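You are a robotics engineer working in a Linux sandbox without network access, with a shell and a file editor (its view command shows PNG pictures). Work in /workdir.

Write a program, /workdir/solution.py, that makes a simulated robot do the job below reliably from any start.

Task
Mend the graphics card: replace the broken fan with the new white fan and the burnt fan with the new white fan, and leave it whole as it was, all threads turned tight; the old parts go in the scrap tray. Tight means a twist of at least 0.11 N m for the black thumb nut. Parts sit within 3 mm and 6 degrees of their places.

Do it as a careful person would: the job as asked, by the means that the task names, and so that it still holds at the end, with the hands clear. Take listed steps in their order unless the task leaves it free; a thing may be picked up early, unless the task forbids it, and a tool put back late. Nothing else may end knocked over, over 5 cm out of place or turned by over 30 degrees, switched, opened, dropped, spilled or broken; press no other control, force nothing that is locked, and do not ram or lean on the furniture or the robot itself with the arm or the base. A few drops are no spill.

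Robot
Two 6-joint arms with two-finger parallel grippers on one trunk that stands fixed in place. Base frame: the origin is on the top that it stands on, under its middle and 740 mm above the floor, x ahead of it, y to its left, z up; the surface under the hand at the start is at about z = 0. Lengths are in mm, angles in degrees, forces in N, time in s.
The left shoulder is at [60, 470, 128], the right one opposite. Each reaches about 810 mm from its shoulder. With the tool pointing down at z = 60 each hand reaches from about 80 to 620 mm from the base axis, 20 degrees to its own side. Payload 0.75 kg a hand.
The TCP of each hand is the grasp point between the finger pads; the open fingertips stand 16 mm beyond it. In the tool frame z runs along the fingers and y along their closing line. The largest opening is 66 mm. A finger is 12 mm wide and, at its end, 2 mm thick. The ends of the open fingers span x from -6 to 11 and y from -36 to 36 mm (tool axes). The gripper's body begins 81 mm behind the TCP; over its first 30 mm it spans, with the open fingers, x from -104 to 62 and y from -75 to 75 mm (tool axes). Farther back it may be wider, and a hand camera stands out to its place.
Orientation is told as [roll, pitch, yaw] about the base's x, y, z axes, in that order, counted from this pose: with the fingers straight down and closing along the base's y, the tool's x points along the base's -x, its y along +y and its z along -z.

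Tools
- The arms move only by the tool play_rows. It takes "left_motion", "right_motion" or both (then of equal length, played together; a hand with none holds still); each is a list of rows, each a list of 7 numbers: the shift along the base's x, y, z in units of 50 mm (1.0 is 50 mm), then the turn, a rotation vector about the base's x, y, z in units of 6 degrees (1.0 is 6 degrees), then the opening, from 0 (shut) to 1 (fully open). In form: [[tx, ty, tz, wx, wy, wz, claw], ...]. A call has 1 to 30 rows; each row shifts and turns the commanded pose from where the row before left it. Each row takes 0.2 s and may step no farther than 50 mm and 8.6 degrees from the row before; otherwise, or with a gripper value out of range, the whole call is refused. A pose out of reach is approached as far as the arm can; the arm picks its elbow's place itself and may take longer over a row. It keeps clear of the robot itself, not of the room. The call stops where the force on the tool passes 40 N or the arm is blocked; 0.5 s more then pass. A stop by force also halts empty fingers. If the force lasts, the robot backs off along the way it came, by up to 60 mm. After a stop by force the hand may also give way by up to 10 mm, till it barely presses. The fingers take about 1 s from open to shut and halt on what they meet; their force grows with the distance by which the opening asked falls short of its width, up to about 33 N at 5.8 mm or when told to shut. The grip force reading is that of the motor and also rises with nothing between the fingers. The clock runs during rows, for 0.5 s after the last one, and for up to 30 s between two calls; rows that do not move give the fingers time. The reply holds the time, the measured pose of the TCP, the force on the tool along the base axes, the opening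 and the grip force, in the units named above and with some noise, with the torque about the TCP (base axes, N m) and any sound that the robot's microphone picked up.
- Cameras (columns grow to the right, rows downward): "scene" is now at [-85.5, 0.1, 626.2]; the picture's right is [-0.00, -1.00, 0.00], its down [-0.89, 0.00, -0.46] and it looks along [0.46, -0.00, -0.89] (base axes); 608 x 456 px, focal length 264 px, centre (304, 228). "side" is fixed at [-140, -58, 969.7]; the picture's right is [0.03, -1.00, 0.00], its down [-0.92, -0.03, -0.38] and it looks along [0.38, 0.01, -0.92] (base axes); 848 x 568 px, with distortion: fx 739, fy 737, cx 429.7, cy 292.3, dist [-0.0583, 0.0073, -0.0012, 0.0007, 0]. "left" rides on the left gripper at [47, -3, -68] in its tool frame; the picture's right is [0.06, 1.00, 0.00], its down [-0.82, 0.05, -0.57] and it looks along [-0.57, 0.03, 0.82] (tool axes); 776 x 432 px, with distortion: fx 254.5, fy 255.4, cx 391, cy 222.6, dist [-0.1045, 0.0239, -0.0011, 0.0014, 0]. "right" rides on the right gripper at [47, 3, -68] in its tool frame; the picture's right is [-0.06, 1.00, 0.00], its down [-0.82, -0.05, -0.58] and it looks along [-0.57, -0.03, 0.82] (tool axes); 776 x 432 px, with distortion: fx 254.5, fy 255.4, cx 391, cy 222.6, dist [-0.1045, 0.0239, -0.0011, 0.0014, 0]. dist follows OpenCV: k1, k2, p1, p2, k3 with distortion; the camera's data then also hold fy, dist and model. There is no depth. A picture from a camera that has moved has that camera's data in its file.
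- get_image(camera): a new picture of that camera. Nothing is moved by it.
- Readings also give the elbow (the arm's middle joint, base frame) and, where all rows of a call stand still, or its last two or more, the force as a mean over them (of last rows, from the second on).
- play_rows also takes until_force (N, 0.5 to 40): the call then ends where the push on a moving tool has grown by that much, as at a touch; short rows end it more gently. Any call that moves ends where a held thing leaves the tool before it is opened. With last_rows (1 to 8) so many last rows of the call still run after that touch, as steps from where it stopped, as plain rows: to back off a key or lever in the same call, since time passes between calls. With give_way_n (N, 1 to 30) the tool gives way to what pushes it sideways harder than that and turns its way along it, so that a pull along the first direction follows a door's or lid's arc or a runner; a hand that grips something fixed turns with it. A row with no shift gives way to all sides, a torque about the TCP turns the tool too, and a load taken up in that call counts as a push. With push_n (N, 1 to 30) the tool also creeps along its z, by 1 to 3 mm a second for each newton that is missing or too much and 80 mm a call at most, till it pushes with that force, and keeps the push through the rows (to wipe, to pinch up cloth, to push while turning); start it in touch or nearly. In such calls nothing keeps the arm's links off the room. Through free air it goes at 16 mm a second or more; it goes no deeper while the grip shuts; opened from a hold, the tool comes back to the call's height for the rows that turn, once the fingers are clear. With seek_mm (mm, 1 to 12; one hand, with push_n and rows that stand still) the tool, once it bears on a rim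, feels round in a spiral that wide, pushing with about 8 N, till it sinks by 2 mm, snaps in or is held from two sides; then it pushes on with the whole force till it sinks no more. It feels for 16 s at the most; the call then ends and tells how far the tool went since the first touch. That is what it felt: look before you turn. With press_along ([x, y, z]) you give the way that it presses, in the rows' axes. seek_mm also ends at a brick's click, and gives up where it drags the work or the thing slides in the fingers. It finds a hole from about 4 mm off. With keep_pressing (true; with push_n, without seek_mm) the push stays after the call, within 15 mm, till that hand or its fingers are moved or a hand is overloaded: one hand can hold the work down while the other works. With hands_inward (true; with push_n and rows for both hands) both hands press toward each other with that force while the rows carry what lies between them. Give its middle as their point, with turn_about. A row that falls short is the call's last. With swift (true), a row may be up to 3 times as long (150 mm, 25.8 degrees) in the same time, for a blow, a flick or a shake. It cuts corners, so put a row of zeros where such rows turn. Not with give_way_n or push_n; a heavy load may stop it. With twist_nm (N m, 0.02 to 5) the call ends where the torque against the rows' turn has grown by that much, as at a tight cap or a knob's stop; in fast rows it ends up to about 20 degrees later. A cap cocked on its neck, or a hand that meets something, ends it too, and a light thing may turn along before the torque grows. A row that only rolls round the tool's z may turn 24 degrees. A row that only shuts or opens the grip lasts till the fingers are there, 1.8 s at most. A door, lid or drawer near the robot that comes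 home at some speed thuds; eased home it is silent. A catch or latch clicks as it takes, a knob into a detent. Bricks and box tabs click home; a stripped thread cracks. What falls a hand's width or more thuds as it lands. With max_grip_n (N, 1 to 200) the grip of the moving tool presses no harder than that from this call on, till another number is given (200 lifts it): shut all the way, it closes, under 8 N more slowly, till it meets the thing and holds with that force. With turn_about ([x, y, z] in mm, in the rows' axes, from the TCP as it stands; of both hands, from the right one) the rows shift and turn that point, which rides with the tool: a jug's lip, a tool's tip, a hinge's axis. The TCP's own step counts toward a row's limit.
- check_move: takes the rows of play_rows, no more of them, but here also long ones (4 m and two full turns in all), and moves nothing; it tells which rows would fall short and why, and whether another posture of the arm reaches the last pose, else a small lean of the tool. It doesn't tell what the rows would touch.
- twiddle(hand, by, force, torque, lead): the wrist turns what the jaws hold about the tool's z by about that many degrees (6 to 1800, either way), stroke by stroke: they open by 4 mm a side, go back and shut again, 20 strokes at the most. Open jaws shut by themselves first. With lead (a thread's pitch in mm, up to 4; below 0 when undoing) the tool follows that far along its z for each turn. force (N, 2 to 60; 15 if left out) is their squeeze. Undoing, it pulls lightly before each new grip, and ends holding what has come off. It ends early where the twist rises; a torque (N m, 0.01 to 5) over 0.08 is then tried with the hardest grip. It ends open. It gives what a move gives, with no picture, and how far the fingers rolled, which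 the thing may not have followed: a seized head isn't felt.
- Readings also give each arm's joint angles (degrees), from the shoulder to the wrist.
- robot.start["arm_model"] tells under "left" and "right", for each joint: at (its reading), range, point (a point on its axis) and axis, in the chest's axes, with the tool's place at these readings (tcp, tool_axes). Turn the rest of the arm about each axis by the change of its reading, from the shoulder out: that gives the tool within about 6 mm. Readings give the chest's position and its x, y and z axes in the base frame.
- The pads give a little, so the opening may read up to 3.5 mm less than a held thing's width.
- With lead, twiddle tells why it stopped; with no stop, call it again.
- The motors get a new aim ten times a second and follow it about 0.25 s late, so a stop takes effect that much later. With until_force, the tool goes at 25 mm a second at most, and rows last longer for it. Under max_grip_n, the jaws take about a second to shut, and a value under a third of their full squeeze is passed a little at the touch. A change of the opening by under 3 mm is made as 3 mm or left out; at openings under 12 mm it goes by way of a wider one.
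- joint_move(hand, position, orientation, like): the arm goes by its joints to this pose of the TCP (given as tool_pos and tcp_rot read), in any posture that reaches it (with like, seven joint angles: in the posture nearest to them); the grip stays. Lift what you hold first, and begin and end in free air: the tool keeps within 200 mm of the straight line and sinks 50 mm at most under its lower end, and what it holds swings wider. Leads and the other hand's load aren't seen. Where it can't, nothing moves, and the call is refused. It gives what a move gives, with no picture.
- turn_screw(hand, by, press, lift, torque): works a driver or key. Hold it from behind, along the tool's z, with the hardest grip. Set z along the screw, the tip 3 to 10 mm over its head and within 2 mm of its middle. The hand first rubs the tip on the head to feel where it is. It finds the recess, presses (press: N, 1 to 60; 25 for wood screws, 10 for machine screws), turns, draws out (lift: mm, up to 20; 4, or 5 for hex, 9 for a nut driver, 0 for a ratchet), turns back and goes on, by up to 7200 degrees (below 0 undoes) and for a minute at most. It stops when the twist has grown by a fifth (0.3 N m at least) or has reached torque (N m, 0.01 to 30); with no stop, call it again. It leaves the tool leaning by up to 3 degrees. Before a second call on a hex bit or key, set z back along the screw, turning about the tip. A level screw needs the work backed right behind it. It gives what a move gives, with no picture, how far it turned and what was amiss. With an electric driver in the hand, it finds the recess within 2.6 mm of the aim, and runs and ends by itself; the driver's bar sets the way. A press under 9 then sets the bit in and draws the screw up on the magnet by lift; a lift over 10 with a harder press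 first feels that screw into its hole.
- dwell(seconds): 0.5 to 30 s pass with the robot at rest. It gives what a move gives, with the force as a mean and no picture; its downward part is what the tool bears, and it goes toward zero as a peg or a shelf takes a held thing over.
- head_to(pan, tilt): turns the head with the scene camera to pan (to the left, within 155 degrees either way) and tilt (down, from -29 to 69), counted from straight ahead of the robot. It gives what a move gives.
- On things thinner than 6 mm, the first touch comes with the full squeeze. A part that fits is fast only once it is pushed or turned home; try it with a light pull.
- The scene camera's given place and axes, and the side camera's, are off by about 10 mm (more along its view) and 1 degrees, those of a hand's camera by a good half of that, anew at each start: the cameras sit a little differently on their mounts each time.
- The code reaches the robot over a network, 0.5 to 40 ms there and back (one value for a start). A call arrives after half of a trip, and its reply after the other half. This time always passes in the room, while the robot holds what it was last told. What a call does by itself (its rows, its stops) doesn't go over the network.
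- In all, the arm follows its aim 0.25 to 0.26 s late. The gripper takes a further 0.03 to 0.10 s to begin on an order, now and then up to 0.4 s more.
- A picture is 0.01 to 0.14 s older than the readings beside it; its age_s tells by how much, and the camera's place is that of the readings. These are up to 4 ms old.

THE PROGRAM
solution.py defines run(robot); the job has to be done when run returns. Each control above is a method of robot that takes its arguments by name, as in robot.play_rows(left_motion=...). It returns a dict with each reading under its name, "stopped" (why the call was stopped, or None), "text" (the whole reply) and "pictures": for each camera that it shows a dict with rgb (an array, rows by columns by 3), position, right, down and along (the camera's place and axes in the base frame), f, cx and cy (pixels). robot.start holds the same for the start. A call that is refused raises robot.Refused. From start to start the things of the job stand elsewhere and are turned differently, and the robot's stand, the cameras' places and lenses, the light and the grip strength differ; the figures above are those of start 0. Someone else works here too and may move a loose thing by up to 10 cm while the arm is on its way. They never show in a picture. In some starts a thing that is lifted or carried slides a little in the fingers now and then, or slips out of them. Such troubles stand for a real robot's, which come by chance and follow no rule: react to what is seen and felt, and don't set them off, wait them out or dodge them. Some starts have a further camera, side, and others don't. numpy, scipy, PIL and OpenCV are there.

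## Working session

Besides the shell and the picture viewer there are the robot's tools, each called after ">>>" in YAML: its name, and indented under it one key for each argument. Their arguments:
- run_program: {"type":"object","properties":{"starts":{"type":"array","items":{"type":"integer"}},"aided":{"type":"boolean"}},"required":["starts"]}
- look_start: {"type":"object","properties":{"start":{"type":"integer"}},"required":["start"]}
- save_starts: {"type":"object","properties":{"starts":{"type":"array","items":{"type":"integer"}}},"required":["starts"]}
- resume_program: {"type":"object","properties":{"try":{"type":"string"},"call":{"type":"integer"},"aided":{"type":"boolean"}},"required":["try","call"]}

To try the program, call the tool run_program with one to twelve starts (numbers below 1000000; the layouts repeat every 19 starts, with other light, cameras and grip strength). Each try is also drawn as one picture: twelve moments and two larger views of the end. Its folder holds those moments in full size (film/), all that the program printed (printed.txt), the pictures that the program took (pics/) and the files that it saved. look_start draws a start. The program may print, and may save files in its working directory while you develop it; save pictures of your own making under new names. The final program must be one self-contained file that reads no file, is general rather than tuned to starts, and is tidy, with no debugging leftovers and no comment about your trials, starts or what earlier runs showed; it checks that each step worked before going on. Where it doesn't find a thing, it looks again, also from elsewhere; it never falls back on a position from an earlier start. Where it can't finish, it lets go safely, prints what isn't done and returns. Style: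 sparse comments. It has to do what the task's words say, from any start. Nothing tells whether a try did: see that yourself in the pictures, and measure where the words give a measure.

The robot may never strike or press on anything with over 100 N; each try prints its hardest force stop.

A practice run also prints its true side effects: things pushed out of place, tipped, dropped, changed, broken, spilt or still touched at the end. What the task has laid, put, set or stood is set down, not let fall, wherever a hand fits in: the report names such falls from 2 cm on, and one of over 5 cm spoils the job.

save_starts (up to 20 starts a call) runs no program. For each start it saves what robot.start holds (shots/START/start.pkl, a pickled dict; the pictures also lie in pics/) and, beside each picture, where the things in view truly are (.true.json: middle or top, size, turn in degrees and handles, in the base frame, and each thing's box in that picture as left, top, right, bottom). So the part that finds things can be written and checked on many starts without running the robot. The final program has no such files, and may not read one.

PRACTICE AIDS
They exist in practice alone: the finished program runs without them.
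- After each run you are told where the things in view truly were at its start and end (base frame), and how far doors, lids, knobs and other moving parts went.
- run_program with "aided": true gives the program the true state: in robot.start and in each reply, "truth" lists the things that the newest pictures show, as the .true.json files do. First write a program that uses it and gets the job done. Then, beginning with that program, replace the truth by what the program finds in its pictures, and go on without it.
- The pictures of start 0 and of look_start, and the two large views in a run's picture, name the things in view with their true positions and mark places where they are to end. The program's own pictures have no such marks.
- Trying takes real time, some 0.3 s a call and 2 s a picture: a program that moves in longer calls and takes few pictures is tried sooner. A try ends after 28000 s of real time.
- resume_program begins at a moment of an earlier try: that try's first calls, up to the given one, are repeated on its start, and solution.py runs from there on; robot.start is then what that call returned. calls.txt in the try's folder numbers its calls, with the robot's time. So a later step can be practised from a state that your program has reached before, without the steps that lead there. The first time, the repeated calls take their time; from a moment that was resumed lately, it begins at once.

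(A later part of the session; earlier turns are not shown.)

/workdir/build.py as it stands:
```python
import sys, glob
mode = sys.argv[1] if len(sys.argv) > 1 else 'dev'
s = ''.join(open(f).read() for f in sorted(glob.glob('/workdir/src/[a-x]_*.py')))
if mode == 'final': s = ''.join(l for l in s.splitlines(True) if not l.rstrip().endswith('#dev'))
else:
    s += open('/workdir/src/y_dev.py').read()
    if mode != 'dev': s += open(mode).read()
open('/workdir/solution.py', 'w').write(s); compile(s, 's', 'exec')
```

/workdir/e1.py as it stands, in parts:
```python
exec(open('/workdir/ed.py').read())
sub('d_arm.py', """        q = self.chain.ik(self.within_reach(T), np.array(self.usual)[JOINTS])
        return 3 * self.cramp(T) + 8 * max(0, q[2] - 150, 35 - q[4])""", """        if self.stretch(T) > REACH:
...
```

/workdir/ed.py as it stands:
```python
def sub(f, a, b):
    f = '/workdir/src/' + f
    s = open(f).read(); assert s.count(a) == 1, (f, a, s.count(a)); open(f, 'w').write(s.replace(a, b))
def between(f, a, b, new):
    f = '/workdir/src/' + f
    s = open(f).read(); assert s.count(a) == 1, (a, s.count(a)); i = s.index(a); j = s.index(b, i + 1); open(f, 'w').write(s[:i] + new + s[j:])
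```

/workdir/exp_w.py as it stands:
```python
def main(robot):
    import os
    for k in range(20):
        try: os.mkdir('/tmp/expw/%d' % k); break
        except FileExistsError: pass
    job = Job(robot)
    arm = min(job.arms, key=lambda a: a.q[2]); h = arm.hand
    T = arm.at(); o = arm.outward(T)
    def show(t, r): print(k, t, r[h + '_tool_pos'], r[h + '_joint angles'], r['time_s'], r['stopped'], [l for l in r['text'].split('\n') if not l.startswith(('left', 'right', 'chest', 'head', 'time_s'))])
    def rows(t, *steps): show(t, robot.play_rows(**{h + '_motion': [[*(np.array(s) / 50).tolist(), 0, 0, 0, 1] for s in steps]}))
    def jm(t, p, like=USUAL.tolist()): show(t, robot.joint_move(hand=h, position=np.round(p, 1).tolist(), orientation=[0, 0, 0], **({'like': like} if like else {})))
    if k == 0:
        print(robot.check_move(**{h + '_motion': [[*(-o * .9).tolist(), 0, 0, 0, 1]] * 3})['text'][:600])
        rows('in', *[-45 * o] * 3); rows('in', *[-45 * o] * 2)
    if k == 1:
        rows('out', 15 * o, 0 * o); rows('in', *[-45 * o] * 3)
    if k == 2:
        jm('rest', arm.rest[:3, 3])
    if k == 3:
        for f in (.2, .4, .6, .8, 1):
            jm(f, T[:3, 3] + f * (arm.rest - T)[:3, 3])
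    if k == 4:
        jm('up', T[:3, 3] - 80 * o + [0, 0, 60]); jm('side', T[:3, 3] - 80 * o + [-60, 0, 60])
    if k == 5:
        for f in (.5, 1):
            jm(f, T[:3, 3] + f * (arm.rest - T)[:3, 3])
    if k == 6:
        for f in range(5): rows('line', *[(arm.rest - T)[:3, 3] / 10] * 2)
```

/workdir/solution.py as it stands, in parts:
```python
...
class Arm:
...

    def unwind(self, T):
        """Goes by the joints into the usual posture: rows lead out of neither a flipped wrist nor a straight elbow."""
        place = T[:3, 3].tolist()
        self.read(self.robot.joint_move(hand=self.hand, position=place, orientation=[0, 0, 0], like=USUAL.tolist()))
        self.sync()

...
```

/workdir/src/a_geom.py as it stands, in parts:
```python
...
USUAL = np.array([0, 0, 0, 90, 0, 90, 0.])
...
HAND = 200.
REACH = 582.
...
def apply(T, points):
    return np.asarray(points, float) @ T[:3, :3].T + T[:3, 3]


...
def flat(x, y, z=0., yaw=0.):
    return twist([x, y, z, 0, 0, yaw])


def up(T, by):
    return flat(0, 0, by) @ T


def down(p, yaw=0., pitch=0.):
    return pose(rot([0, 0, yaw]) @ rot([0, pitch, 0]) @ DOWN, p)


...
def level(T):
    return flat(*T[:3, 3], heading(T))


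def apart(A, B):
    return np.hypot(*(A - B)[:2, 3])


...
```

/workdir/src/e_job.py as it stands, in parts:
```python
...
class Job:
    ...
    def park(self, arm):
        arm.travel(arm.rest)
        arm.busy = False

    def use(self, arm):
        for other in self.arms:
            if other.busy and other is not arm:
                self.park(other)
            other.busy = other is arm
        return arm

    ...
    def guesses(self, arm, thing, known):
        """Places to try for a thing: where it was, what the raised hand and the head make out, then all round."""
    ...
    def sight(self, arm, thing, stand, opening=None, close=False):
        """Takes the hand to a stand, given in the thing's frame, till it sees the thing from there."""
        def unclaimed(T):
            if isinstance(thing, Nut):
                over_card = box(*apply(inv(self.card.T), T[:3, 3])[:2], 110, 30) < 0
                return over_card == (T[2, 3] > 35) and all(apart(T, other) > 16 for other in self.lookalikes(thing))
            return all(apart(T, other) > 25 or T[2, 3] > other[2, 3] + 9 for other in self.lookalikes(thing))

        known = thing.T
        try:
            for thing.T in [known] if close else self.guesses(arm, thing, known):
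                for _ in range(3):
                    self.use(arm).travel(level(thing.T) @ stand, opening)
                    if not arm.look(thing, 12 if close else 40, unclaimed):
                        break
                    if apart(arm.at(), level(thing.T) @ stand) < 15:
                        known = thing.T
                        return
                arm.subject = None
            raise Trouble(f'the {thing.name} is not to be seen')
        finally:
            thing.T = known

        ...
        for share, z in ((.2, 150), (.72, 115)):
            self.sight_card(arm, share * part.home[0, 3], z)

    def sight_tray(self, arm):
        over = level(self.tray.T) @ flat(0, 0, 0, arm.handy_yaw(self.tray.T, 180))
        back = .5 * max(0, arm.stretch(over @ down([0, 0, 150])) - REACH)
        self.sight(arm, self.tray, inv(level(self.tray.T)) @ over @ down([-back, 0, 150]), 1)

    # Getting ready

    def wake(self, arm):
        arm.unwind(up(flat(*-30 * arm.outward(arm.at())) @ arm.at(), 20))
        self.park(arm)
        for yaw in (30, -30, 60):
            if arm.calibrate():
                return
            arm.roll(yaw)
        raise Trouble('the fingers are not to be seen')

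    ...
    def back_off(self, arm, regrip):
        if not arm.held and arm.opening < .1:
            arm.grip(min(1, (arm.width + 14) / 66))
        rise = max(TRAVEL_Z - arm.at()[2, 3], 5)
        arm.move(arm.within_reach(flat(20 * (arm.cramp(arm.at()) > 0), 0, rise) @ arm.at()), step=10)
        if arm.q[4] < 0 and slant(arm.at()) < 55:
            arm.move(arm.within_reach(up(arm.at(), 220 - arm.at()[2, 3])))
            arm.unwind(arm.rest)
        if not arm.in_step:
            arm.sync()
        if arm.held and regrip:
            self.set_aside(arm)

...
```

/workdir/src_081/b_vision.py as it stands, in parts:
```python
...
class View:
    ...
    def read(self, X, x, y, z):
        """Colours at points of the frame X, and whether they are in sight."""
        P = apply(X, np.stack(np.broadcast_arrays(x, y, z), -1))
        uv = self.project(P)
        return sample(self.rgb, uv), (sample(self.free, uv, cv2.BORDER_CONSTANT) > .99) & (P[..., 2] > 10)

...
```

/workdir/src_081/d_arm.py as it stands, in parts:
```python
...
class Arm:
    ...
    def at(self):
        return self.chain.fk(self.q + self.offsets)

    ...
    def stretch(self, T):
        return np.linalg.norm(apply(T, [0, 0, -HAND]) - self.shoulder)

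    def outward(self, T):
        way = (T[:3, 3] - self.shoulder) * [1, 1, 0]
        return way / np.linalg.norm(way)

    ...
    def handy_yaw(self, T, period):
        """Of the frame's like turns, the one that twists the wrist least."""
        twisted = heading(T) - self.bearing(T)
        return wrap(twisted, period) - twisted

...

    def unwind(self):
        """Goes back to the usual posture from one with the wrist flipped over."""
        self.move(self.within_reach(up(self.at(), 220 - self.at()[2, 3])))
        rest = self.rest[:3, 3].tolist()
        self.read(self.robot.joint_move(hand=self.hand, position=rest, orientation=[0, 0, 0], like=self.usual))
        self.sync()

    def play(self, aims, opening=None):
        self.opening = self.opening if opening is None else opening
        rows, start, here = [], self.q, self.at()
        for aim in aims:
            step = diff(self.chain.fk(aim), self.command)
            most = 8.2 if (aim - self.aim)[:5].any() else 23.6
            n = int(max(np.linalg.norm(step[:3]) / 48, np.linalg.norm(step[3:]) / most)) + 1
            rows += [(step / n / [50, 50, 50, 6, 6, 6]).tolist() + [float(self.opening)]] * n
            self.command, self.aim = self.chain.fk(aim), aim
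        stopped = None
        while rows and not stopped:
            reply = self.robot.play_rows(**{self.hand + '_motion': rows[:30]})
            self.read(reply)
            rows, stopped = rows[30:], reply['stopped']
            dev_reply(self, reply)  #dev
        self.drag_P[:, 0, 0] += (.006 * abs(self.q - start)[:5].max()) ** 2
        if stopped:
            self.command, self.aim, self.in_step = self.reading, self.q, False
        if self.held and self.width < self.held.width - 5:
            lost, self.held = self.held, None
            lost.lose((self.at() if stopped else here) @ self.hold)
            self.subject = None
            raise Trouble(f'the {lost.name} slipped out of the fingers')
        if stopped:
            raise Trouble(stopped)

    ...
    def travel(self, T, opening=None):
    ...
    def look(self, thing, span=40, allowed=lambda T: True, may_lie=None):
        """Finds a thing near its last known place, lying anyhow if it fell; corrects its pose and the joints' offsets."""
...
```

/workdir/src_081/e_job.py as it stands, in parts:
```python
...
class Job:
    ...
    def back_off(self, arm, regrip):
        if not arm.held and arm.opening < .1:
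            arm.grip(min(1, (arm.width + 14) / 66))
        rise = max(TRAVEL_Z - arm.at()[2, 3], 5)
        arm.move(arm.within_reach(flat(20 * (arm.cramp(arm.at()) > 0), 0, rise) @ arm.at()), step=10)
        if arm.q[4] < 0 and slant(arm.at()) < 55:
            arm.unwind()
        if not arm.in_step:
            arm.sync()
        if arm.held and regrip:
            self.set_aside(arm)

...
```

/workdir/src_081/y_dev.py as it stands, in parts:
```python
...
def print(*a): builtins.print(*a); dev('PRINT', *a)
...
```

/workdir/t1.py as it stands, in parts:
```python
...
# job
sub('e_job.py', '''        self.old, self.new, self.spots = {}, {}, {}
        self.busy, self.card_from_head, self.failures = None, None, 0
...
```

>>> run_program:
  starts: [86]
  aided: true

```text
start 86: the program ran to its end; ended at 6 s after 5 calls; force stops 0; side effects: none; picture: runs/089_start86/film.png
truly, at the start (base frame, mm): clamped graphics card middle [170.0, 123.0, 36.0], turned -103.0 degrees; white fan middle [254.0, 428.0, 10.0], turned 154.0 degrees; white fan middle [170.0, 123.0, 54.0], turned -103.0 degrees; white fan middle [201.0, 365.0, 10.0], turned -120.0 degrees; red shroud middle [170.0, 123.0, 59.0], turned -103.0 degrees; black thumb nut middle [194.0, 219.0, 72.0], turned -103.0 degrees; black thumb nut middle [147.0, 27.0, 72.0], turned -103.0 degrees; broken fan middle [184.0, 179.0, 54.0], turned -103.0 degrees; burnt fan middle [157.0, 67.0, 54.0], turned -103.0 degrees; vga scrap top [234.0, -152.0, 4.0], turned -57.0 degrees; graphics card leaflet middle [465.0, 155.0, 133.0], turned -83.0 degrees; spares tray middle [222.0, 401.0, 6.0], turned -120.0 degrees; scrap tray middle [234.0, -152.0, 14.0], turned -57.0 degrees
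truly, at the end (base frame, mm): clamped graphics card middle [170.0, 123.0, 36.0], turned -103.0 degrees; white fan middle [254.0, 428.0, 10.0], turned 154.0 degrees; white fan middle [170.0, 123.0, 54.0], turned -103.0 degrees; white fan middle [201.0, 365.0, 10.0], turned -120.0 degrees; red shroud middle [170.0, 123.0, 59.0], turned -103.0 degrees; black thumb nut middle [194.0, 219.0, 72.0], turned -103.0 degrees; black thumb nut middle [147.0, 27.0, 72.0], turned -103.0 degrees; broken fan middle [184.0, 179.0, 54.0], turned -103.0 degrees; burnt fan middle [157.0, 67.0, 54.0], turned -103.0 degrees; vga scrap top [234.0, -152.0, 4.0], turned -57.0 degrees; spares tray middle [222.0, 401.0, 6.0], turned -120.0 degrees; graphics card leaflet middle [465.0, 155.0, 133.0], turned -83.0 degrees; scrap tray middle [234.0, -152.0, 14.0], turned -57.0 degrees; hard drive middle [855.0, -46.0, 273.0], turned -87.0 degrees; hard drive middle [855.0, -46.0, 299.0], turned -91.0 degrees; hard drive middle [855.0, -191.0, 273.0], turned -90.0 degrees
3 0.2 [309.1, -19.8, 235.5] [61.0, 52.7, 0.0, 2.1, 0.0, 126.8, 61.0] 1.9 None []
3 0.4 [350.6, -45.6, 236.2] [55.6, 52.7, 0.0, 2.1, 0.1, 126.8, 55.9] 3.0 None []
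3 0.6 [414.4, -102.3, 252.1] [45.9, 50.8, 0.0, 2.1, 0.3, 126.8, 45.6] 3.9 None []
3 0.8 [421.5, -109.8, 253.6] [44.8, 50.7, 0.0, 2.1, 0.3, 126.8, 45.3] 4.9 None []
3 1 [421.4, -109.8, 254.0] [44.8, 50.7, 0.0, 2.0, 0.3, 126.8, 45.3] 6.0 None []
```

```bash
cd /workdir && python3 - <<'E'
s=open('exp_w.py').read()
s=s[:s.index("    if k == 0:")]+'''    w = apply(T, [0, 0, -HAND]) - arm.shoulder; w /= np.linalg.norm(w)
    print(T[:3, 3], arm.joints)
    jm('same', T[:3, 3])
    for D in (5, 20, 45):
        rows('out %d' % D, D * w, 0 * w, 0 * w)
        rows('back', -D * w, 0 * w)
        rows('in 2', -2 * w, 0 * w)
        rows('ret', 2 * w, 0 * w)
    for d in (1, 3, 8):
        rows('out 20', 20 * w, 0 * w, 0 * w)
        jm('jm in %d' % d, T[:3, 3] - d * w)
    rows('out 20', 20 * w, 0 * w, 0 * w)
    jm('jm in 100', T[:3, 3] - 100 * w)
'''
open('exp_w2.py','w').write(s)
E
python3 build.py exp_w2.py
```

```text
(no output)
```

>>> run_program:
  starts: [86]
  aided: true

```text
start 86: the program ran to its end; ended at 20 s after 21 calls; force stops 0; side effects: none; picture: runs/090_start86/film.png
truly, at the start (base frame, mm): clamped graphics card middle [170.0, 123.0, 36.0], turned -103.0 degrees; white fan middle [254.0, 428.0, 10.0], turned 154.0 degrees; white fan middle [170.0, 123.0, 54.0], turned -103.0 degrees; white fan middle [201.0, 365.0, 10.0], turned -120.0 degrees; red shroud middle [170.0, 123.0, 59.0], turned -103.0 degrees; black thumb nut middle [194.0, 219.0, 72.0], turned -103.0 degrees; black thumb nut middle [147.0, 27.0, 72.0], turned -103.0 degrees; broken fan middle [184.0, 179.0, 54.0], turned -103.0 degrees; burnt fan middle [157.0, 67.0, 54.0], turned -103.0 degrees; vga scrap top [234.0, -152.0, 4.0], turned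 -57.0 degrees; graphics card leaflet middle [465.0, 155.0, 133.0], turned -83.0 degrees; spares tray middle [222.0, 401.0, 6.0], turned -120.0 degrees; scrap tray middle [234.0, -152.0, 14.0], turned -57.0 degrees
truly, at the end (base frame, mm): clamped graphics card middle [170.0, 123.0, 36.0], turned -103.0 degrees; white fan middle [254.0, 428.0, 10.0], turned 154.0 degrees; white fan middle [170.0, 123.0, 54.0], turned -103.0 degrees; white fan middle [201.0, 365.0, 10.0], turned -120.0 degrees; red shroud middle [170.0, 123.0, 59.0], turned -103.0 degrees; black thumb nut middle [194.0, 219.0, 72.0], turned -103.0 degrees; black thumb nut middle [147.0, 27.0, 72.0], turned -103.0 degrees; broken fan middle [184.0, 179.0, 54.0], turned -103.0 degrees; burnt fan middle [157.0, 67.0, 54.0], turned -103.0 degrees; vga scrap top [234.0, -152.0, 4.0], turned -57.0 degrees; graphics card leaflet middle [465.0, 155.0, 133.0], turned -83.0 degrees; scrap tray middle [234.0, -152.0, 14.0], turned -57.0 degrees; spares tray middle [222.0, 401.0, 6.0], turned -120.0 degrees
[287.09   4.51 224.17] [64.4, 50.4, 0.0, 9.5, 0.1, 120.9, 63.8]
4 same [287.5, 5.1, 215.3] [64.4, 54.8, 0.0, 2.3, 0.1, 124.2, 64.1] 1.0 None []
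4 out 5 [289.2, 8.3, 205.5] [64.4, 54.0, 0.0, 6.2, 0.1, 122.0, 64.2] 1.7 None []
4 back [287.1, 4.1, 213.7] [64.4, 55.0, 0.0, 2.2, 0.1, 124.6, 64.2] 2.6 None []
4 in 2 [287.1, 4.2, 213.7] [64.4, 55.1, 0.0, 2.1, 0.1, 124.6, 64.2] 3.5 None []
4 ret [287.1, 4.2, 213.8] [64.4, 55.1, 0.0, 2.1, 0.1, 124.7, 64.2] 4.5 None []
4 out 20 [289.3, 8.9, 204.9] [64.4, 54.3, 0.0, 5.8, 0.1, 122.0, 64.2] 5.2 None []
4 back [284.6, -1.1, 210.5] [64.4, 55.5, 0.0, 2.2, 0.1, 126.5, 64.2] 6.2 None []
4 in 2 [284.6, -1.1, 210.5] [64.4, 55.5, 0.0, 2.1, 0.1, 126.5, 64.2] 7.1 None []
4 ret [284.6, -1.1, 210.5] [64.4, 55.5, 0.0, 2.1, 0.1, 126.5, 64.2] 8.0 None []
4 out 45 [288.3, 6.4, 210.3] [64.4, 55.5, 0.0, 2.1, 0.1, 124.1, 64.2] 8.8 None []
4 back [288.3, 6.4, 210.3] [64.4, 55.5, 0.0, 2.0, 0.1, 124.1, 64.2] 9.6 None []
4 in 2 [288.3, 6.3, 210.4] [64.4, 55.5, 0.0, 2.0, 0.1, 124.2, 64.2] 10.5 None []
4 ret [289.5, 9.1, 203.4] [64.4, 55.4, 0.0, 3.9, 0.1, 122.9, 64.2] 11.4 None []
4 out 20 [289.5, 9.1, 203.4] [64.4, 55.3, 0.0, 3.9, 0.1, 122.8, 64.2] 12.1 None []
4 jm in 1 [287.7, 5.2, 212.3] [64.4, 55.2, 0.0, 2.2, 0.1, 124.3, 64.2] 13.1 None []
4 out 20 [289.3, 8.8, 204.5] [64.4, 54.9, 0.0, 4.6, 0.1, 122.6, 64.2] 13.8 None []
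4 jm in 3 [287.3, 5.0, 214.9] [64.4, 54.9, 0.0, 2.2, 0.1, 124.4, 64.2] 14.8 None []
4 out 20 [288.6, 7.5, 210.9] [64.4, 55.0, 0.0, 2.9, 0.1, 123.4, 64.2] 15.5 None []
4 jm in 8 [286.7, 3.1, 214.0] [64.4, 55.0, 0.0, 2.2, 0.1, 125.0, 64.2] 16.7 None []
4 out 20 [289.0, 8.1, 206.8] [64.4, 55.1, 0.0, 3.6, 0.1, 123.1, 64.2] 17.5 None []
4 jm in 100 [287.0, 3.9, 213.9] [64.4, 55.1, 0.0, 2.1, 0.1, 124.7, 64.2] 19.6 None []
```

```bash
cd /workdir && python3 - <<'E'
s=open('exp_w.py').read()
s=s[:s.index("    if k == 0:")]+'''    R = arm.rest[:3, 3]; P = T[:3, 3]
    def again():
        r = robot.joint_move(hand=h, position=P.round(1).tolist(), orientation=[0, 0, 0], like=[64.4, 50.4, 0, 9.5, 0, 120.9, 63.8]); show('again', r)
    def sync():
        arm.read(robot.dwell(seconds=.5)); arm.sync(); print('  synced', arm.joints)
    if k == 5:
        jm('high rest', R + [0, 0, 80]); again()
        jm('half', (P + R) / 2 + [0, 0, 40]); sync(); jm('rest', R); again()
        jm('same', P); sync(); jm('rest', R); sync(); jm('rest', R)
    if k == 6:
        jm('same', P); sync(); jm('rest', R); sync(); jm('high', R + [0, 0, 100]); sync(); jm('rest', R)
'''
open('exp_w2.py','w').write(s)
E
python3 build.py exp_w2.py; ls /tmp/expw
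```

```text
0
1
2
3
4
```

>>> run_program:
  starts: [86]
  aided: true

```text
start 86: the program ran to its end; ended at 19 s after 14 calls; force stops 0; side effects: none; picture: runs/091_start86/film.png
truly, at the start (base frame, mm): clamped graphics card middle [170.0, 123.0, 36.0], turned -103.0 degrees; white fan middle [254.0, 428.0, 10.0], turned 154.0 degrees; white fan middle [170.0, 123.0, 54.0], turned -103.0 degrees; white fan middle [201.0, 365.0, 10.0], turned -120.0 degrees; red shroud middle [170.0, 123.0, 59.0], turned -103.0 degrees; black thumb nut middle [194.0, 219.0, 72.0], turned -103.0 degrees; black thumb nut middle [147.0, 27.0, 72.0], turned -103.0 degrees; broken fan middle [184.0, 179.0, 54.0], turned -103.0 degrees; burnt fan middle [157.0, 67.0, 54.0], turned -103.0 degrees; vga scrap top [234.0, -152.0, 4.0], turned -57.0 degrees; graphics card leaflet middle [465.0, 155.0, 133.0], turned -83.0 degrees; spares tray middle [222.0, 401.0, 6.0], turned -120.0 degrees; scrap tray middle [234.0, -152.0, 14.0], turned -57.0 degrees
truly, at the end (base frame, mm): clamped graphics card middle [170.0, 123.0, 36.0], turned -103.0 degrees; white fan middle [254.0, 428.0, 10.0], turned 154.0 degrees; white fan middle [170.0, 123.0, 54.0], turned -103.0 degrees; white fan middle [201.0, 365.0, 10.0], turned -120.0 degrees; red shroud middle [170.0, 123.0, 59.0], turned -103.0 degrees; black thumb nut middle [194.0, 219.0, 72.0], turned -103.0 degrees; black thumb nut middle [147.0, 27.0, 72.0], turned -103.0 degrees; broken fan middle [184.0, 179.0, 54.0], turned -103.0 degrees; burnt fan middle [157.0, 67.0, 54.0], turned -103.0 degrees; vga scrap top [234.0, -152.0, 4.0], turned -57.0 degrees; yellow cloth middle [293.0, -487.0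, 18.0], its own corners [[178.0, -502.0, 2.0], [280.0, -482.0, 1.0], [345.0, -409.0, 6.0], [255.0, -539.0, 2.0]], 22% lying open; spares tray middle [222.0, 401.0, 6.0], turned -120.0 degrees; graphics card leaflet middle [465.0, 155.0, 133.0], turned -83.0 degrees; scrap tray middle [234.0, -152.0, 14.0], turned -57.0 degrees
5 high rest [302.7, -438.2, 316.4] [7.5, -18.7, 0.0, 92.3, 0.0, 107.3, 7.3] 2.4 None []
5 again [287.4, 4.1, 214.5] [64.4, 45.5, 0.0, 21.3, 0.0, 114.8, 64.0] 4.5 None []
5 half [294.0, -214.2, 264.0] [47.5, -1.0, 0.0, 84.4, 0.0, 98.2, 47.5] 6.4 None []
  synced [47.5, -0.9, 0.0, 84.5, 0.1, 98.1, 47.5]
5 rest [301.3, -437.9, 236.4] [7.6, -21.0, 0.0, 109.7, 0.0, 92.6, 7.7] 9.7 None []
5 again [287.5, 3.1, 214.7] [64.4, 44.7, 0.0, 22.9, -0.1, 114.0, 64.0] 12.1 None []
5 same [287.6, 3.2, 214.7] [64.4, 44.7, 0.0, 22.8, -0.1, 114.0, 64.1] 12.8 None []
  synced [64.4, 45.6, 0.0, 22.7, -0.1, 114.2, 64.1]
5 rest [300.8, -438.1, 236.8] [7.5, -21.4, 0.0, 110.0, 0.1, 92.3, 7.7] 17.0 None []
  synced [7.4, -21.4, 0.0, 110.2, 0.0, 92.2, 7.6]
5 rest [300.5, -438.5, 235.7] [7.4, -21.4, 0.0, 110.2, 0.1, 92.2, 7.6] 19.4 None []
```

>>> run_program:
  starts: [86]
  aided: true

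```text
start 86: the program ran to its end; ended at 12 s after 10 calls; force stops 0; side effects: none; picture: runs/092_start86/film.png
truly, at the start (base frame, mm): clamped graphics card middle [170.0, 123.0, 36.0], turned -103.0 degrees; white fan middle [254.0, 428.0, 10.0], turned 154.0 degrees; white fan middle [170.0, 123.0, 54.0], turned -103.0 degrees; white fan middle [201.0, 365.0, 10.0], turned -120.0 degrees; red shroud middle [170.0, 123.0, 59.0], turned -103.0 degrees; black thumb nut middle [194.0, 219.0, 72.0], turned -103.0 degrees; black thumb nut middle [147.0, 27.0, 72.0], turned -103.0 degrees; broken fan middle [184.0, 179.0, 54.0], turned -103.0 degrees; burnt fan middle [157.0, 67.0, 54.0], turned -103.0 degrees; vga scrap top [234.0, -152.0, 4.0], turned -57.0 degrees; graphics card leaflet middle [465.0, 155.0, 133.0], turned -83.0 degrees; spares tray middle [222.0, 401.0, 6.0], turned -120.0 degrees; scrap tray middle [234.0, -152.0, 14.0], turned -57.0 degrees
truly, at the end (base frame, mm): clamped graphics card middle [170.0, 123.0, 36.0], turned -103.0 degrees; white fan middle [254.0, 428.0, 10.0], turned 154.0 degrees; white fan middle [170.0, 123.0, 54.0], turned -103.0 degrees; white fan middle [201.0, 365.0, 10.0], turned -120.0 degrees; red shroud middle [170.0, 123.0, 59.0], turned -103.0 degrees; black thumb nut middle [194.0, 219.0, 72.0], turned -103.0 degrees; black thumb nut middle [147.0, 27.0, 72.0], turned -103.0 degrees; broken fan middle [184.0, 179.0, 54.0], turned -103.0 degrees; burnt fan middle [157.0, 67.0, 54.0], turned -103.0 degrees; vga scrap top [234.0, -152.0, 4.0], turned -57.0 degrees; yellow cloth middle [293.0, -487.0, 18.0], its own corners [[178.0, -502.0, 2.0], [280.0, -482.0, 1.0],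 [345.0, -409.0, 6.0], [255.0, -539.0, 2.0]], 22% lying open; spares tray middle [222.0, 401.0, 6.0], turned -120.0 degrees; graphics card leaflet middle [465.0, 155.0, 133.0], turned -83.0 degrees; scrap tray middle [234.0, -152.0, 14.0], turned -57.0 degrees
6 same [287.5, 5.1, 215.3] [64.4, 54.8, 0.0, 2.3, 0.1, 124.2, 64.1] 1.0 None []
  synced [64.4, 55.8, 0.0, 2.3, 0.3, 124.5, 64.1]
6 rest [300.8, -438.6, 236.2] [7.5, -21.4, 0.0, 110.1, -0.1, 92.2, 7.4] 5.9 None []
  synced [7.5, -21.4, 0.0, 110.3, -0.1, 92.1, 7.4]
6 high [298.7, -438.7, 333.5] [7.5, -18.2, 0.0, 88.4, 0.0, 111.0, 7.4] 8.8 None []
  synced [7.5, -18.1, 0.0, 88.3, 0.0, 111.0, 7.4]
6 rest [300.7, -438.4, 236.5] [7.5, -21.3, 0.0, 109.9, 0.0, 92.5, 7.4] 11.7 None []
```

```bash
cd /workdir && cat src/b_vision.py src/c_things.py; cat ed.py
```

```text
# ---------------------------------------------------------------- pictures

def sample(image, uv, border=cv2.BORDER_REPLICATE):
    uv = np.clip(uv, -1e4, 1e4).astype(np.float32)
    return cv2.remap(image, uv[..., 0], uv[..., 1], cv2.INTER_LINEAR, borderMode=border)


def ramp(x, low, high):
    return np.clip((x - low) / (high - low), 0, 1)


def redness(rgb):
    r, g, b = np.moveaxis(rgb, -1, 0)
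    return ramp((r - g - 1.5 * abs(g - b)) / (r + g + b + 30), .02, .12)


def blueness(rgb):
    return (rgb[..., 2] - rgb[..., 0]) / (rgb.sum(-1) + 30)


def brightness(rgb):
    return np.log(rgb.max(-1) + 15)


def dotness(rgb, step):
    """Small bright spots with dark all round: the screws in a fan's corners."""
    light = cv2.GaussianBlur(np.log(rgb.mean(-1) + 15), (0, 0), .5 / step)
    a = np.arange(-np.ceil(4 / step), np.ceil(4 / step) + 1) * step
    circle = abs(np.hypot(*np.meshgrid(a, a)) - 3.3) < step / 2
    return ramp(light - cv2.dilate(light, circle.astype(np.uint8)), 0, .25)


class View:
    def __init__(self, picture):
        self.rgb = np.asarray(picture['rgb'], np.float32)
        self.f = np.array([picture['f'], picture.get('fy', picture['f'])], float)
        self.c = np.array([picture['cx'], picture['cy']], float)
        self.dist = np.array(picture.get('dist', np.zeros(5)), float)
        axes = np.array([picture['right'], picture['down'], picture['along']]).T
        self.T = pose(Rotation.from_matrix(axes).as_matrix(), picture['position'])
        self.free = np.ones(self.rgb.shape[:2], np.float32)

    def blackness(self):
        """High where it is dark and colourless; thin highlights are taken out."""
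        return -cv2.morphologyEx(self.rgb.max(2) + np.ptp(self.rgb, axis=2), cv2.MORPH_OPEN, np.ones((5, 5), np.uint8))

    def project(self, P):
        z = np.maximum(P[..., 2], 1e-3)
        x, y = P[..., 0] / z, P[..., 1] / z
        k1, k2, p1, p2, k3 = self.dist
        r2 = np.minimum(x * x + y * y, 9)
        d = 1 + r2 * (k1 + r2 * (k2 + r2 * k3))
        return self.c + self.f * np.stack([x * d + 2 * p1 * x * y + p2 * (r2 + 2 * x * x),
                                           y * d + p1 * (r2 + 2 * y * y) + 2 * p2 * x * y], -1)

    def read(self, X, x, y, z):
        """Colours at points of the frame X, and whether they are in sight."""
        P = apply(X, np.stack(np.broadcast_arrays(x, y, z), -1))
        uv = self.project(P)
        return sample(self.rgb, uv), (sample(self.free, uv, cv2.BORDER_CONSTANT) > .99) & (P[..., 2] > 10)

    def hide(self, outline):
        mask = np.zeros(self.free.shape, np.uint8)
        cv2.fillPoly(mask, [np.round(np.clip(outline, -3000, 3000)).astype(np.int32)], 1)
        self.free[cv2.dilate(mask, np.ones((7, 7), np.uint8)) > 0] = 0

    def normals(self, X, E):
        P = apply(X, E[:, :3])
        uv = self.project(P)
        along = self.project(P + .2 * E[:, 3:6] @ X[:3, :3].T) - uv
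        along /= np.linalg.norm(along, axis=1)[:, None] + 1e-9
        across = along[:, ::-1] * [1, -1]
        outward = self.project(P + .2 * E[:, 6:9] @ X[:3, :3].T) - uv
        return uv, across * np.where((across * outward).sum(1) < 0, -1, 1)[:, None], along


# Edge points are rows of place, direction and outward normal.

def line(a, b, normal, step=3.):
    a, b = np.array(a, float), np.array(b, float)
    length = np.linalg.norm(b - a)
    n = max(1, round(length / step))
    places = a + (np.arange(n)[:, None] + .5) / n * (b - a)
    return np.hstack([places, np.tile((b - a) / length, (n, 1)), np.tile(normal, (n, 1))])


def ring(centre, radius, sign=1, n=36):
    a = np.arange(n) * 2 * np.pi / n
    out = np.c_[np.cos(a), np.sin(a), 0 * a]
    return np.hstack([centre + radius * out, np.cross([0, 0, 1], out), sign * out])


def moved(T, E):
    return np.hstack([apply(T, E[:, :3]), E[:, 3:6] @ T[:3, :3].T, E[:, 6:] @ T[:3, :3].T])


def facing(X, E):
    return ((inv(X)[:3, 3] - E[:, :3]) * E[:, 6:]).sum(1)


def silhouette(X, half_x, half_y, top, corner):
    """Outline of a box: its top edges, and its bottom edges on the sides that face the camera."""
    x, y = half_x - corner, half_y - corner
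    E = np.vstack([line([-x, s * half_y, top], [x, s * half_y, top], [0, s, 0]) for s in (-1, 1)]
                  + [line([s * half_x, -y, top], [s * half_x, y, top], [s, 0, 0]) for s in (-1, 1)])
    E[facing(X, E) > 0, 2] = 0
    return E


def steepest(channel, uv, across, along, reach):
    """Offset and slope of the steepest fall of the channel along each normal."""
    d = np.arange(-reach - 1.5, reach + 1.51, .5)
    profile = sum(sample(channel, uv[:, None] + d[:, None] * across[:, None] + k * along[:, None]) for k in (-1, 0, 1))
    slope = -ndimage.gaussian_filter1d(profile, 1.5, axis=1, order=1, mode='nearest') * 2 / 3
    score = slope * np.exp(-.5 * (d / (reach + 1)) ** 2)
    score[:, 1:-1] *= (slope[:, 1:-1] >= slope[:, 2:]) & (slope[:, 1:-1] >= slope[:, :-2])
    k, i = np.arange(len(uv)), score[:, 2:-2].argmax(1) + 2
    a, b, c = slope[k, i - 1], slope[k, i], slope[k, i + 1]
    return d[i] + .25 * np.clip((a - c) / np.minimum(a - 2 * b + c, -1e-6), -1, 1), b * (score[k, i] > 0)


def fit(view, place, edges, P, reaches, x):
    """Fits the model's pose in the camera, place(x), to the picture from x on; the prior is 0 with covariance P.

    Returns x, its covariance, the number of edge points found and their share of those in sight.
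    """
    prior = np.linalg.inv(P)
    for reach in reaches:
        X = place(x)
        parts, in_sight = [], 0
        for channel, E in edges(view, X):
            uv, across, along = view.normals(X, E)
            seen = view.read(X, *E[None, :, :3].transpose(2, 0, 1))[1][0]
            d, slope = steepest(channel, uv, across, along, reach)
            parts.append(np.hstack([E[:, :3], uv + across * d[:, None], across])[seen & (slope > 2.5)])
            in_sight += seen.sum()
        points, found, across = np.hsplit(np.vstack(parts), [3, 5])
        if len(points) < 8:
            return x, P, 0, 0.

        def residual(x):
            return ((view.project(apply(place(x), points)) - found) * across).sum(1)

        r = residual(x)
        J = np.array([(residual(x + d) - r) * 100 for d in np.eye(len(x)) * .01]).T
        dx = np.zeros(len(x))
        for scale in np.geomspace(max(reach / 2, .6), max(reach / 8, .5), 6):
            w = (1 + ((r + J @ dx) / scale) ** 2) ** -1.5 / max(.8, reach / 3) ** 2
            H = J.T @ (w[:, None] * J) + prior
            dx = -np.linalg.solve(H, J.T @ (w * r) + prior @ x)
        x = x + dx
    good = int((abs(residual(x)) < 1).sum())
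    return x, np.linalg.inv(H), good, good / in_sight


def match(view, X, pattern, span, turns, step, in_sight=.25):
    """Slides and turns a pattern in the frame X; returns its best places as (score, pose in that frame)."""
    top, radius, evidence, template = pattern
    k, n = int(np.ceil(radius / step)), int(span / step)
    grid = np.arange(-n - k, n + k + 1) * step
    rgb, seen = view.read(X, grid[:, None], grid, top)
    seen = seen.astype(np.float32)
    shown = evidence(rgb, step).astype(np.float32) * seen
    x, y = np.meshgrid(grid[n:-n], grid[n:-n], indexing='ij')
    scores = []
    for turn in np.radians(turns):
        weights = template(x * np.cos(turn) + y * np.sin(turn), y * np.cos(turn) - x * np.sin(turn))
        score = 0
        for sign in (1, -1):
            mask = (weights * sign > 0).astype(np.float32)
            if mask.any():
                total, share = (cv2.matchTemplate(m, mask / mask.sum(), cv2.TM_CCORR) for m in (shown, seen))
                score = score + np.where(share > in_sight, sign * total / np.maximum(share, .25), -9) - .15 * (1 - share)
        scores.append(score)
    best, turn = np.max(scores, 0), np.asarray(turns)[np.argmax(scores, 0)]
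    peaks = np.argwhere((best == ndimage.maximum_filter(best, k | 1)) & (best > 0))
    found = [(best[i, j], flat((i - n) * step, (j - n) * step, 0, turn[i, j])) for i, j in peaks]
    return sorted(found, key=lambda item: -item[0])


# ---------------------------------------------------------------- the things

def band(distance, inner, outer):
    """Template: 1 inside a shape and -1 in a band round it."""
    return 1. * (distance < 0) - ((distance > inner) & (distance < outer))


def screw_edges(view, fans):
    E = np.vstack([ring([x, y, 12], 1.9, 1, 10) for x in (-20.5, 20.5) for y in (-20.5, 20.5)])
    return view.rgb.mean(2), np.vstack([moved(T, E) for T in fans])


def screw_template(x, y):
    return 1. * (np.hypot(abs(x) - 20.5, abs(y) - 20.5) < 1.2)


class Thing:
    """near and far: patterns for a hand's camera and the head's, as (height, radius, evidence, template).

    home is a part's pose in the card's frame, and like_turn the angle between its possible grips.
    """
    period, like_turn, step, turn_step, turn_limit = 180, 180, 2., 2, 25
    spread, fallen_spread = (20, 20, 1.5, .3, .3, 10), (20, 20, 20, 10, 10, 10)
    starts, reaches = [(0, 0)], (12, 8, 5, 3, 2)
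    least, least_share, likeness, in_sight = 50, .7, .55, .25
    play, reaches_held, least_held, share_held = (3, .5, 3, .7, 5, .7), (10, 6, 3, 2), 40, .6
    faces, attitudes, heights = (False, True), [np.eye(4)], []
    pad, room, shifts, scrap, fell_from, arm = 3, 14, [0], False, 0, None

    def __init__(self, name, home=None, seated=True):
        self.name, self.home, self.seated = name, home, seated and home is not None
        self.T, self.fallen, self.overturned, self.handled, self.failed_grips = None, False, False, False, []

    @property
    def far(self):
        return self.near

    def edges_held(self, view, X):
        return self.edges(view, X)

    def trust(self, view, X):
        return .2 if self.overturned else 1

    def turns(self, limit):
        n = int(min(limit, self.period / 2) / self.turn_step)
        return np.arange(-n, n + 1) * self.turn_step

    def grip(self, yaw, pitch=0, shift=0, rise=0):
        """The tool's pose in the thing's frame when it holds the thing."""
        return flat(0, 0, 0, yaw) @ down([shift, 0, self.grip_z + rise + abs(pitch) / 25], 0, pitch) @ flat(-self.pad, 0, -TIP)

    def lose(self, T):
        self.T, self.seated, self.fallen, self.fell_from = flat(*T[:2, 3], 0, heading(T)), False, True, T[2, 3]

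    def landings(self):
        """Rounds of guesses at a fallen thing's height and tilt: flat, then propped up; or aloft in the other hand."""
        if slant(self.T) > 60:
            return [[self.T @ flat(0, 0, z) for z in (-12, 0, 12)]]
        tilts = [rot(angle * axis) for angle in (14, 28) for axis in ring(0, 1, n=8)[:, :3]]
        return [[pose(R, [*self.T[:2, 3], z]) @ flat(0, 0, 0, heading(self.T)) for R in turns for z in heights]
                for turns, heights in (([np.eye(3)], range(0, 76, 12)), (tilts, (4, 14, 54, 66)))]


class Shroud(Thing):
    size, width, grip_z = (108, 29, 9), 58, 1.8
    shifts, attitudes = [0, -30, 30, -60, 60, -90, 90], [twist([0, 0, 0, lean, 0, 0]) for lean in (0, -20, 20)]
    near = (9, 125, lambda rgb, step: redness(rgb),
            lambda x, y: band(np.maximum(box(x, y, 107, 28), 23 - np.hypot(np.minimum(abs(x), abs(abs(x) - 58)), y)), 3, 12))

    def edges(self, view, X):
        z = 2.5 if self.overturned else 9
        E = np.vstack([line([s * 108, a, z], [s * 108, a + 13, z], [s, 0, 0]) for s in (-1, 1) for a in (-25, 12)]
                      + [ring([x, 0, z], 22, -1) for x in SEATS])
        sides = silhouette(X, 108, 29, 9, 4)
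        return [(view.rgb @ RED, np.vstack([sides[sides[:, 7] != 0], E[facing(X, E) < 3]]))]

    def trust(self, view, X):
        """Overturned, it shows the shaded insides of its walls as grooves."""
        grooved = False
        for side in (-1, 1):
            rgb, seen = view.read(X, np.array([[-90, -85, -32, -26, 26, 32, 85, 90]]).T, side * np.arange(17, 31), 9)
            red = (rgb @ RED)[seen.all(1)].sum(0)
            banks = np.minimum(np.maximum.accumulate(red), np.maximum.accumulate(red[::-1])[::-1])
            grooved |= (banks - red).max() > .06 * red.max()
        return 1 if grooved == self.overturned else .2


class Fan(Thing):
    """Seen by the four screws in its top or, when overturned, by its outline and struts."""
    size, width, grip_z, shifts = (25, 25, 12), 50, 3.5, [0, -14, 14]
    period, like_turn, turn_limit, in_sight = 90, 90, 45, .6
    spread = (20, 20, 4, 1.5, 1.5, 10)
    reaches_held, least_held = (8, 5, 3, 2), 18
    least = property(lambda self: 40 if self.overturned else 24)
    least_share = property(lambda self: .8 if self.overturned else .7)
    likeness = property(lambda self: .4 if self.scrap else .6)
    step = property(lambda self: 1.5 if self.overturned else .7)
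    turn_step = property(lambda self: 6 if self.overturned else 3)
    reaches = property(lambda self: (8, 6, 4, 3, 2, 2) if self.overturned else (4, 3, 2, 2))

    @property
    def near(self):
        if not self.overturned:
            return 12, 32, dotness, screw_template
        return (12, 46, lambda rgb, step: -brightness(rgb),
                lambda x, y: band(box(x, y, 24, 24), 4, 9) * (np.hypot(x, y) > 22) - (not self.scrap) * (np.hypot(x, y) < 19))

    @property
    def far(self):
        if not self.scrap:
            return 12, 30, lambda rgb, step: np.log(rgb.min(-1) + 15) / 1.5, lambda x, y: band(np.hypot(x, y) - 13, 9, 14)
        return 8, 46, lambda rgb, step: -brightness(rgb), lambda x, y: band(np.hypot(x, y) - 27, 10, 18) * (np.hypot(x, y) > 12)

    def edges(self, view, X):
        if not self.overturned:
            return [screw_edges(view, [np.eye(4)])]
        strut = np.vstack([line([2.5, s * 1.5, 12], [17.5, s * 1.5, 12], [0, s, 0], 2.5) for s in (-1, 1)])
        struts = [moved(flat(0, 0, 0, angle), strut) for angle in range(0, 360, 90) if not self.scrap]
        return [(-40 * brightness(view.rgb), np.vstack([silhouette(X, *self.size, 2), *struts]))]


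def around(view, X, radii, z):
    a = np.radians(np.arange(0, 360, 5.))
    r = np.array(radii, float)[:, None]
    return (a,) + view.read(X, r * np.cos(a), r * np.sin(a), z)


def printed(view, X):
    """Whether the place lies on white paper, such as the leaflet with its pictures of parts."""
    blue = blueness(view.rgb)
    bench = np.median(view.rgb[blue > np.median(blue)].min(-1))
    return (around(view, X, [50, 70, 90], 0)[1].min(-1) > 2 * bench).mean() > .35


def hub_colour(view, X):
    return np.median(around(view, X, [7.5], 11.5)[1][0], 0)


def blade_phase(view, X):
    """Direction of one of the seven blades, in the fan's frame."""
    a, rgb, _ = around(view, X, [13, 15, 17, 19], 7)
    light = np.clip(rgb.mean(-1) / np.percentile(rgb.mean(-1), 50), 0, 1).mean(0)
    return np.degrees(np.angle((light * np.exp(7j * a)).sum())) / 7


class Nut(Thing):
    """A knurled head on a narrower neck. Half overturned, it lies on its side with the head toward x."""
    size, width, faces, leans = (9, 9, 18), 18, (0, .5, 1), (33, -42)
    period, step, room, turned = 0, 1., 13, 0
    reaches, least, likeness = (5, 3, 2, 2), 18, .85
    play, reaches_held, least_held, share_held = (2, .3, 2, .3, 5, .3), (8, 5, 3, 2), 8, .45
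    near = (13, 22, lambda rgb, step: -brightness(rgb), lambda x, y: band(np.hypot(x, y) - 8, 6, 12))
    lying = property(lambda self: self.overturned == .5)
    least_share = property(lambda self: .66 if self.fallen else .6)
    like_turn = property(lambda self: 90 if self.lying else 15)
    pad = property(lambda self: 3 if self.overturned else 0)
    grip_z = property(lambda self: 3.5 if self.overturned else 6.5)
    spread = property(lambda self: (20, 20, 2, .05, .05, 20 if self.lying else .05))
    fallen_spread = property(lambda self: (20, 20, 8, *self.spread[3:]))
    attitudes = property(lambda self: [flat(0, 0, 0, yaw) for yaw in range(0, 360, 30 if self.lying else 360)])

    @property
    def starts(self):
        return [(0, 0), *ring(0, 4.5, n=6)[:, :2], *ring(0, 9, n=12)[:, :2]][:7 if self.lying else None]

    def landings(self):
        return [[flat(*self.T[:2, 3], z) for z in (0, 66)]]

    def edges(self, view, X):
        """Those points of its rims and flanks past which the camera has a free view."""
        body = twist([0, 0, 9, 0, 180 * self.overturned, 0]) @ flat(0, 0, -9)
        eye, E = inv(X @ body)[:3, 3], []
        for radius, low, high in ((7, 0, 6), (8.8, 6, 18)):
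            E += [ring([0, 0, z], radius) + np.eye(9)[8] * sign for z, sign in ((low, -1), (high, 1))]
            aside = np.arccos(radius / max(radius, np.hypot(*eye[:2])))
            E += [moved(flat(0, 0, 0, np.degrees(np.arctan2(eye[1], eye[0]) + angle)),
                        line([radius, 0, low], [radius, 0, high], [1, 0, 0], 1.5)) for angle in (-aside, aside)]
        E = np.vstack(E)
        beside = E[:, :3] + .12 * E[:, 6:]
        rays = (beside - eye) / np.linalg.norm(beside - eye, axis=1)[:, None]
        x, y, z = (beside + np.arange(-20, 20, .4)[:, None, None] * rays).T
        hidden = ((np.hypot(x, y) < np.where(z < 6, 7, 8.8)) & (abs(z - 9) < 9)).any(1)
        return [(view.blackness, moved(body, E[~hidden]))]

    def edges_held(self, view, X):
        """Where the top is glossy its outline fades, but the bore stands out."""
        return self.edges(view, X) + [(-view.rgb.mean(2), ring([0, 0, 18], 2.6, n=16))] * (not self.overturned)

    def trust(self, view, X):
        """How black it is just inside its outline, against just outside."""
        uv, across, _ = view.normals(X, self.edges(view, X)[0][1])
        contrast = sample(view.blackness, (uv - 1.2 * across)[None]) - sample(view.blackness, (uv + 1.2 * across)[None])
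        return max(.01, np.clip(contrast, -30, 30).mean()) ** 2 / len(uv)


class Tray(Thing):
    size = (85, 55, 28)
    reaches = (24, 12, 8, 5, 3, 2)
    near = (14, 122, lambda rgb, step: redness(rgb), lambda x, y: band(box(x, y, 82, 52), 8, 20))

    def edges(self, view, X):
        return [(100 * redness(view.rgb), silhouette(X, *self.size, 8))]


class Card(Thing):
    """The card in its clamp, seen by its shroud or, when that is off, by the fans in their seats."""
    size = (145, 60, 81)
    spread, heights = (20, 20, .1, .03, .03, 10), (-9, -6, -3, 3, 6, 9)

    def __init__(self):
        super().__init__('graphics card')
        self.shroud = Shroud('shroud', flat(0, 0, SHROUD_Z))
        self.nuts = [Nut('thumb nut', flat(x, 0, NUT_Z)) for x in STUDS]
        self.fans = [Fan('fan', flat(x, 0, SEAT_Z)) for x in SEATS]

    parts = property(lambda self: [self.shroud, *self.nuts, *self.fans])
    seats = property(lambda self: [fan.home for fan in self.fans if fan.seated])
    covered = property(lambda self: self.shroud.seated)
    step = property(lambda self: 2. if self.covered else .8)
    turn_step = property(lambda self: 2 if self.covered else 1)
    reaches = property(lambda self: (16, 10, 6, 3, 2) if self.covered else (4, 3, 2, 2))
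    least = property(lambda self: 40 if self.covered else 30)
    likeness = property(lambda self: .55 if self.covered else .8)

    @property
    def near(self):
        if self.covered:
            return (NUT_Z,) + Shroud.near[1:]
        return SEAT_Z + 12, 86, dotness, lambda x, y: sum(screw_template(x - seat[0, 3], y) for seat in self.seats)

    @property
    def far(self):
        if self.covered:
            return self.near
        return (SEAT_Z, 140, lambda rgb, step: ramp(-blueness(rgb), -.1, -.02) - redness(rgb),
                lambda x, y: band(box(x, y, 105, 26), 16, 30))

    def edges(self, view, X):
        if self.covered:
            return [(channel, moved(self.shroud.home, E)) for channel, E in self.shroud.edges(view, X @ self.shroud.home)]
        side = line([-2.4, 5, 60], [2.4, 5, 60], [0, 1, 0], 1.2)
        E = np.vstack([moved(flat(x, 0, 0, a), side) for x in STUDS for a in range(0, 360, 60)])
        brass = view.rgb @ np.float32([.5, .5, -1])
        return [screw_edges(view, self.seats), (brass, E[facing(X, E) < 0])]


def sub(f, a, b):
    f = '/workdir/src/' + f
    s = open(f).read(); assert s.count(a) == 1, (f, a, s.count(a)); open(f, 'w').write(s.replace(a, b))
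def between(f, a, b, new):
    f = '/workdir/src/' + f
    s = open(f).read(); assert s.count(a) == 1, (a, s.count(a)); i = s.index(a); j = s.index(b, i + 1); open(f, 'w').write(s[:i] + new + s[j:])
```

```bash
cd /workdir && cp -r src src_092 && python3 - <<'E'
exec(open('ed.py').read())
between('d_arm.py', "    def unwind(self, T):", "    def play(", '''    def unwind(self):
        """Goes home by the joints, into the usual posture: rows lead out of neither a flipped wrist nor a straight elbow."""
        place = up(self.rest, 60)[:3, 3].tolist()
        self.read(self.robot.joint_move(hand=self.hand, position=place, orientation=[0, 0, 0], like=USUAL.tolist()))
        self.sync()

''')
sub('e_job.py', '''        arm.unwind(up(flat(*-30 * arm.outward(arm.at())) @ arm.at(), 20))
        self.park(arm)''', '''        if arm.q[2] < 25:
            arm.unwind()
        else:
            arm.sync()
        self.park(arm)''')
sub('e_job.py', "arm.unwind(arm.rest)", "arm.unwind()")
sub('e_job.py', '''        known = thing.T
        try:
            for thing.T in [known] if close else self.guesses(arm, thing, known):
                for _ in range(3):
                    self.use(arm).travel(level(thing.T) @ stand, opening)
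                    if not arm.look(thing, 12 if close else 40, unclaimed):
                        break
                    if apart(arm.at(), level(thing.T) @ stand) < 15:''', '''        def viewpoint():
            T = level(thing.T) @ stand
            return T if close else flat(*-.5 * max(0, arm.stretch(T) - REACH) * arm.outward(T)) @ T

        known = thing.T
        try:
            for thing.T in [known] if close else self.guesses(arm, thing, known):
                for _ in range(3):
                    self.use(arm).travel(viewpoint(), opening)
                    if not arm.look(thing, 12 if close else 40, unclaimed):
                        break
                    if apart(arm.at(), viewpoint()) < 15:''')
between('e_job.py', "    def sight_tray(self, arm):", "    # Getting ready", '''    def sight_tray(self, arm):
        self.sight(arm, self.tray, down([0, 0, 150], arm.handy_yaw(self.tray.T, 180)), 1)

''')
E
python3 build.py
```

```text
(no output)
```

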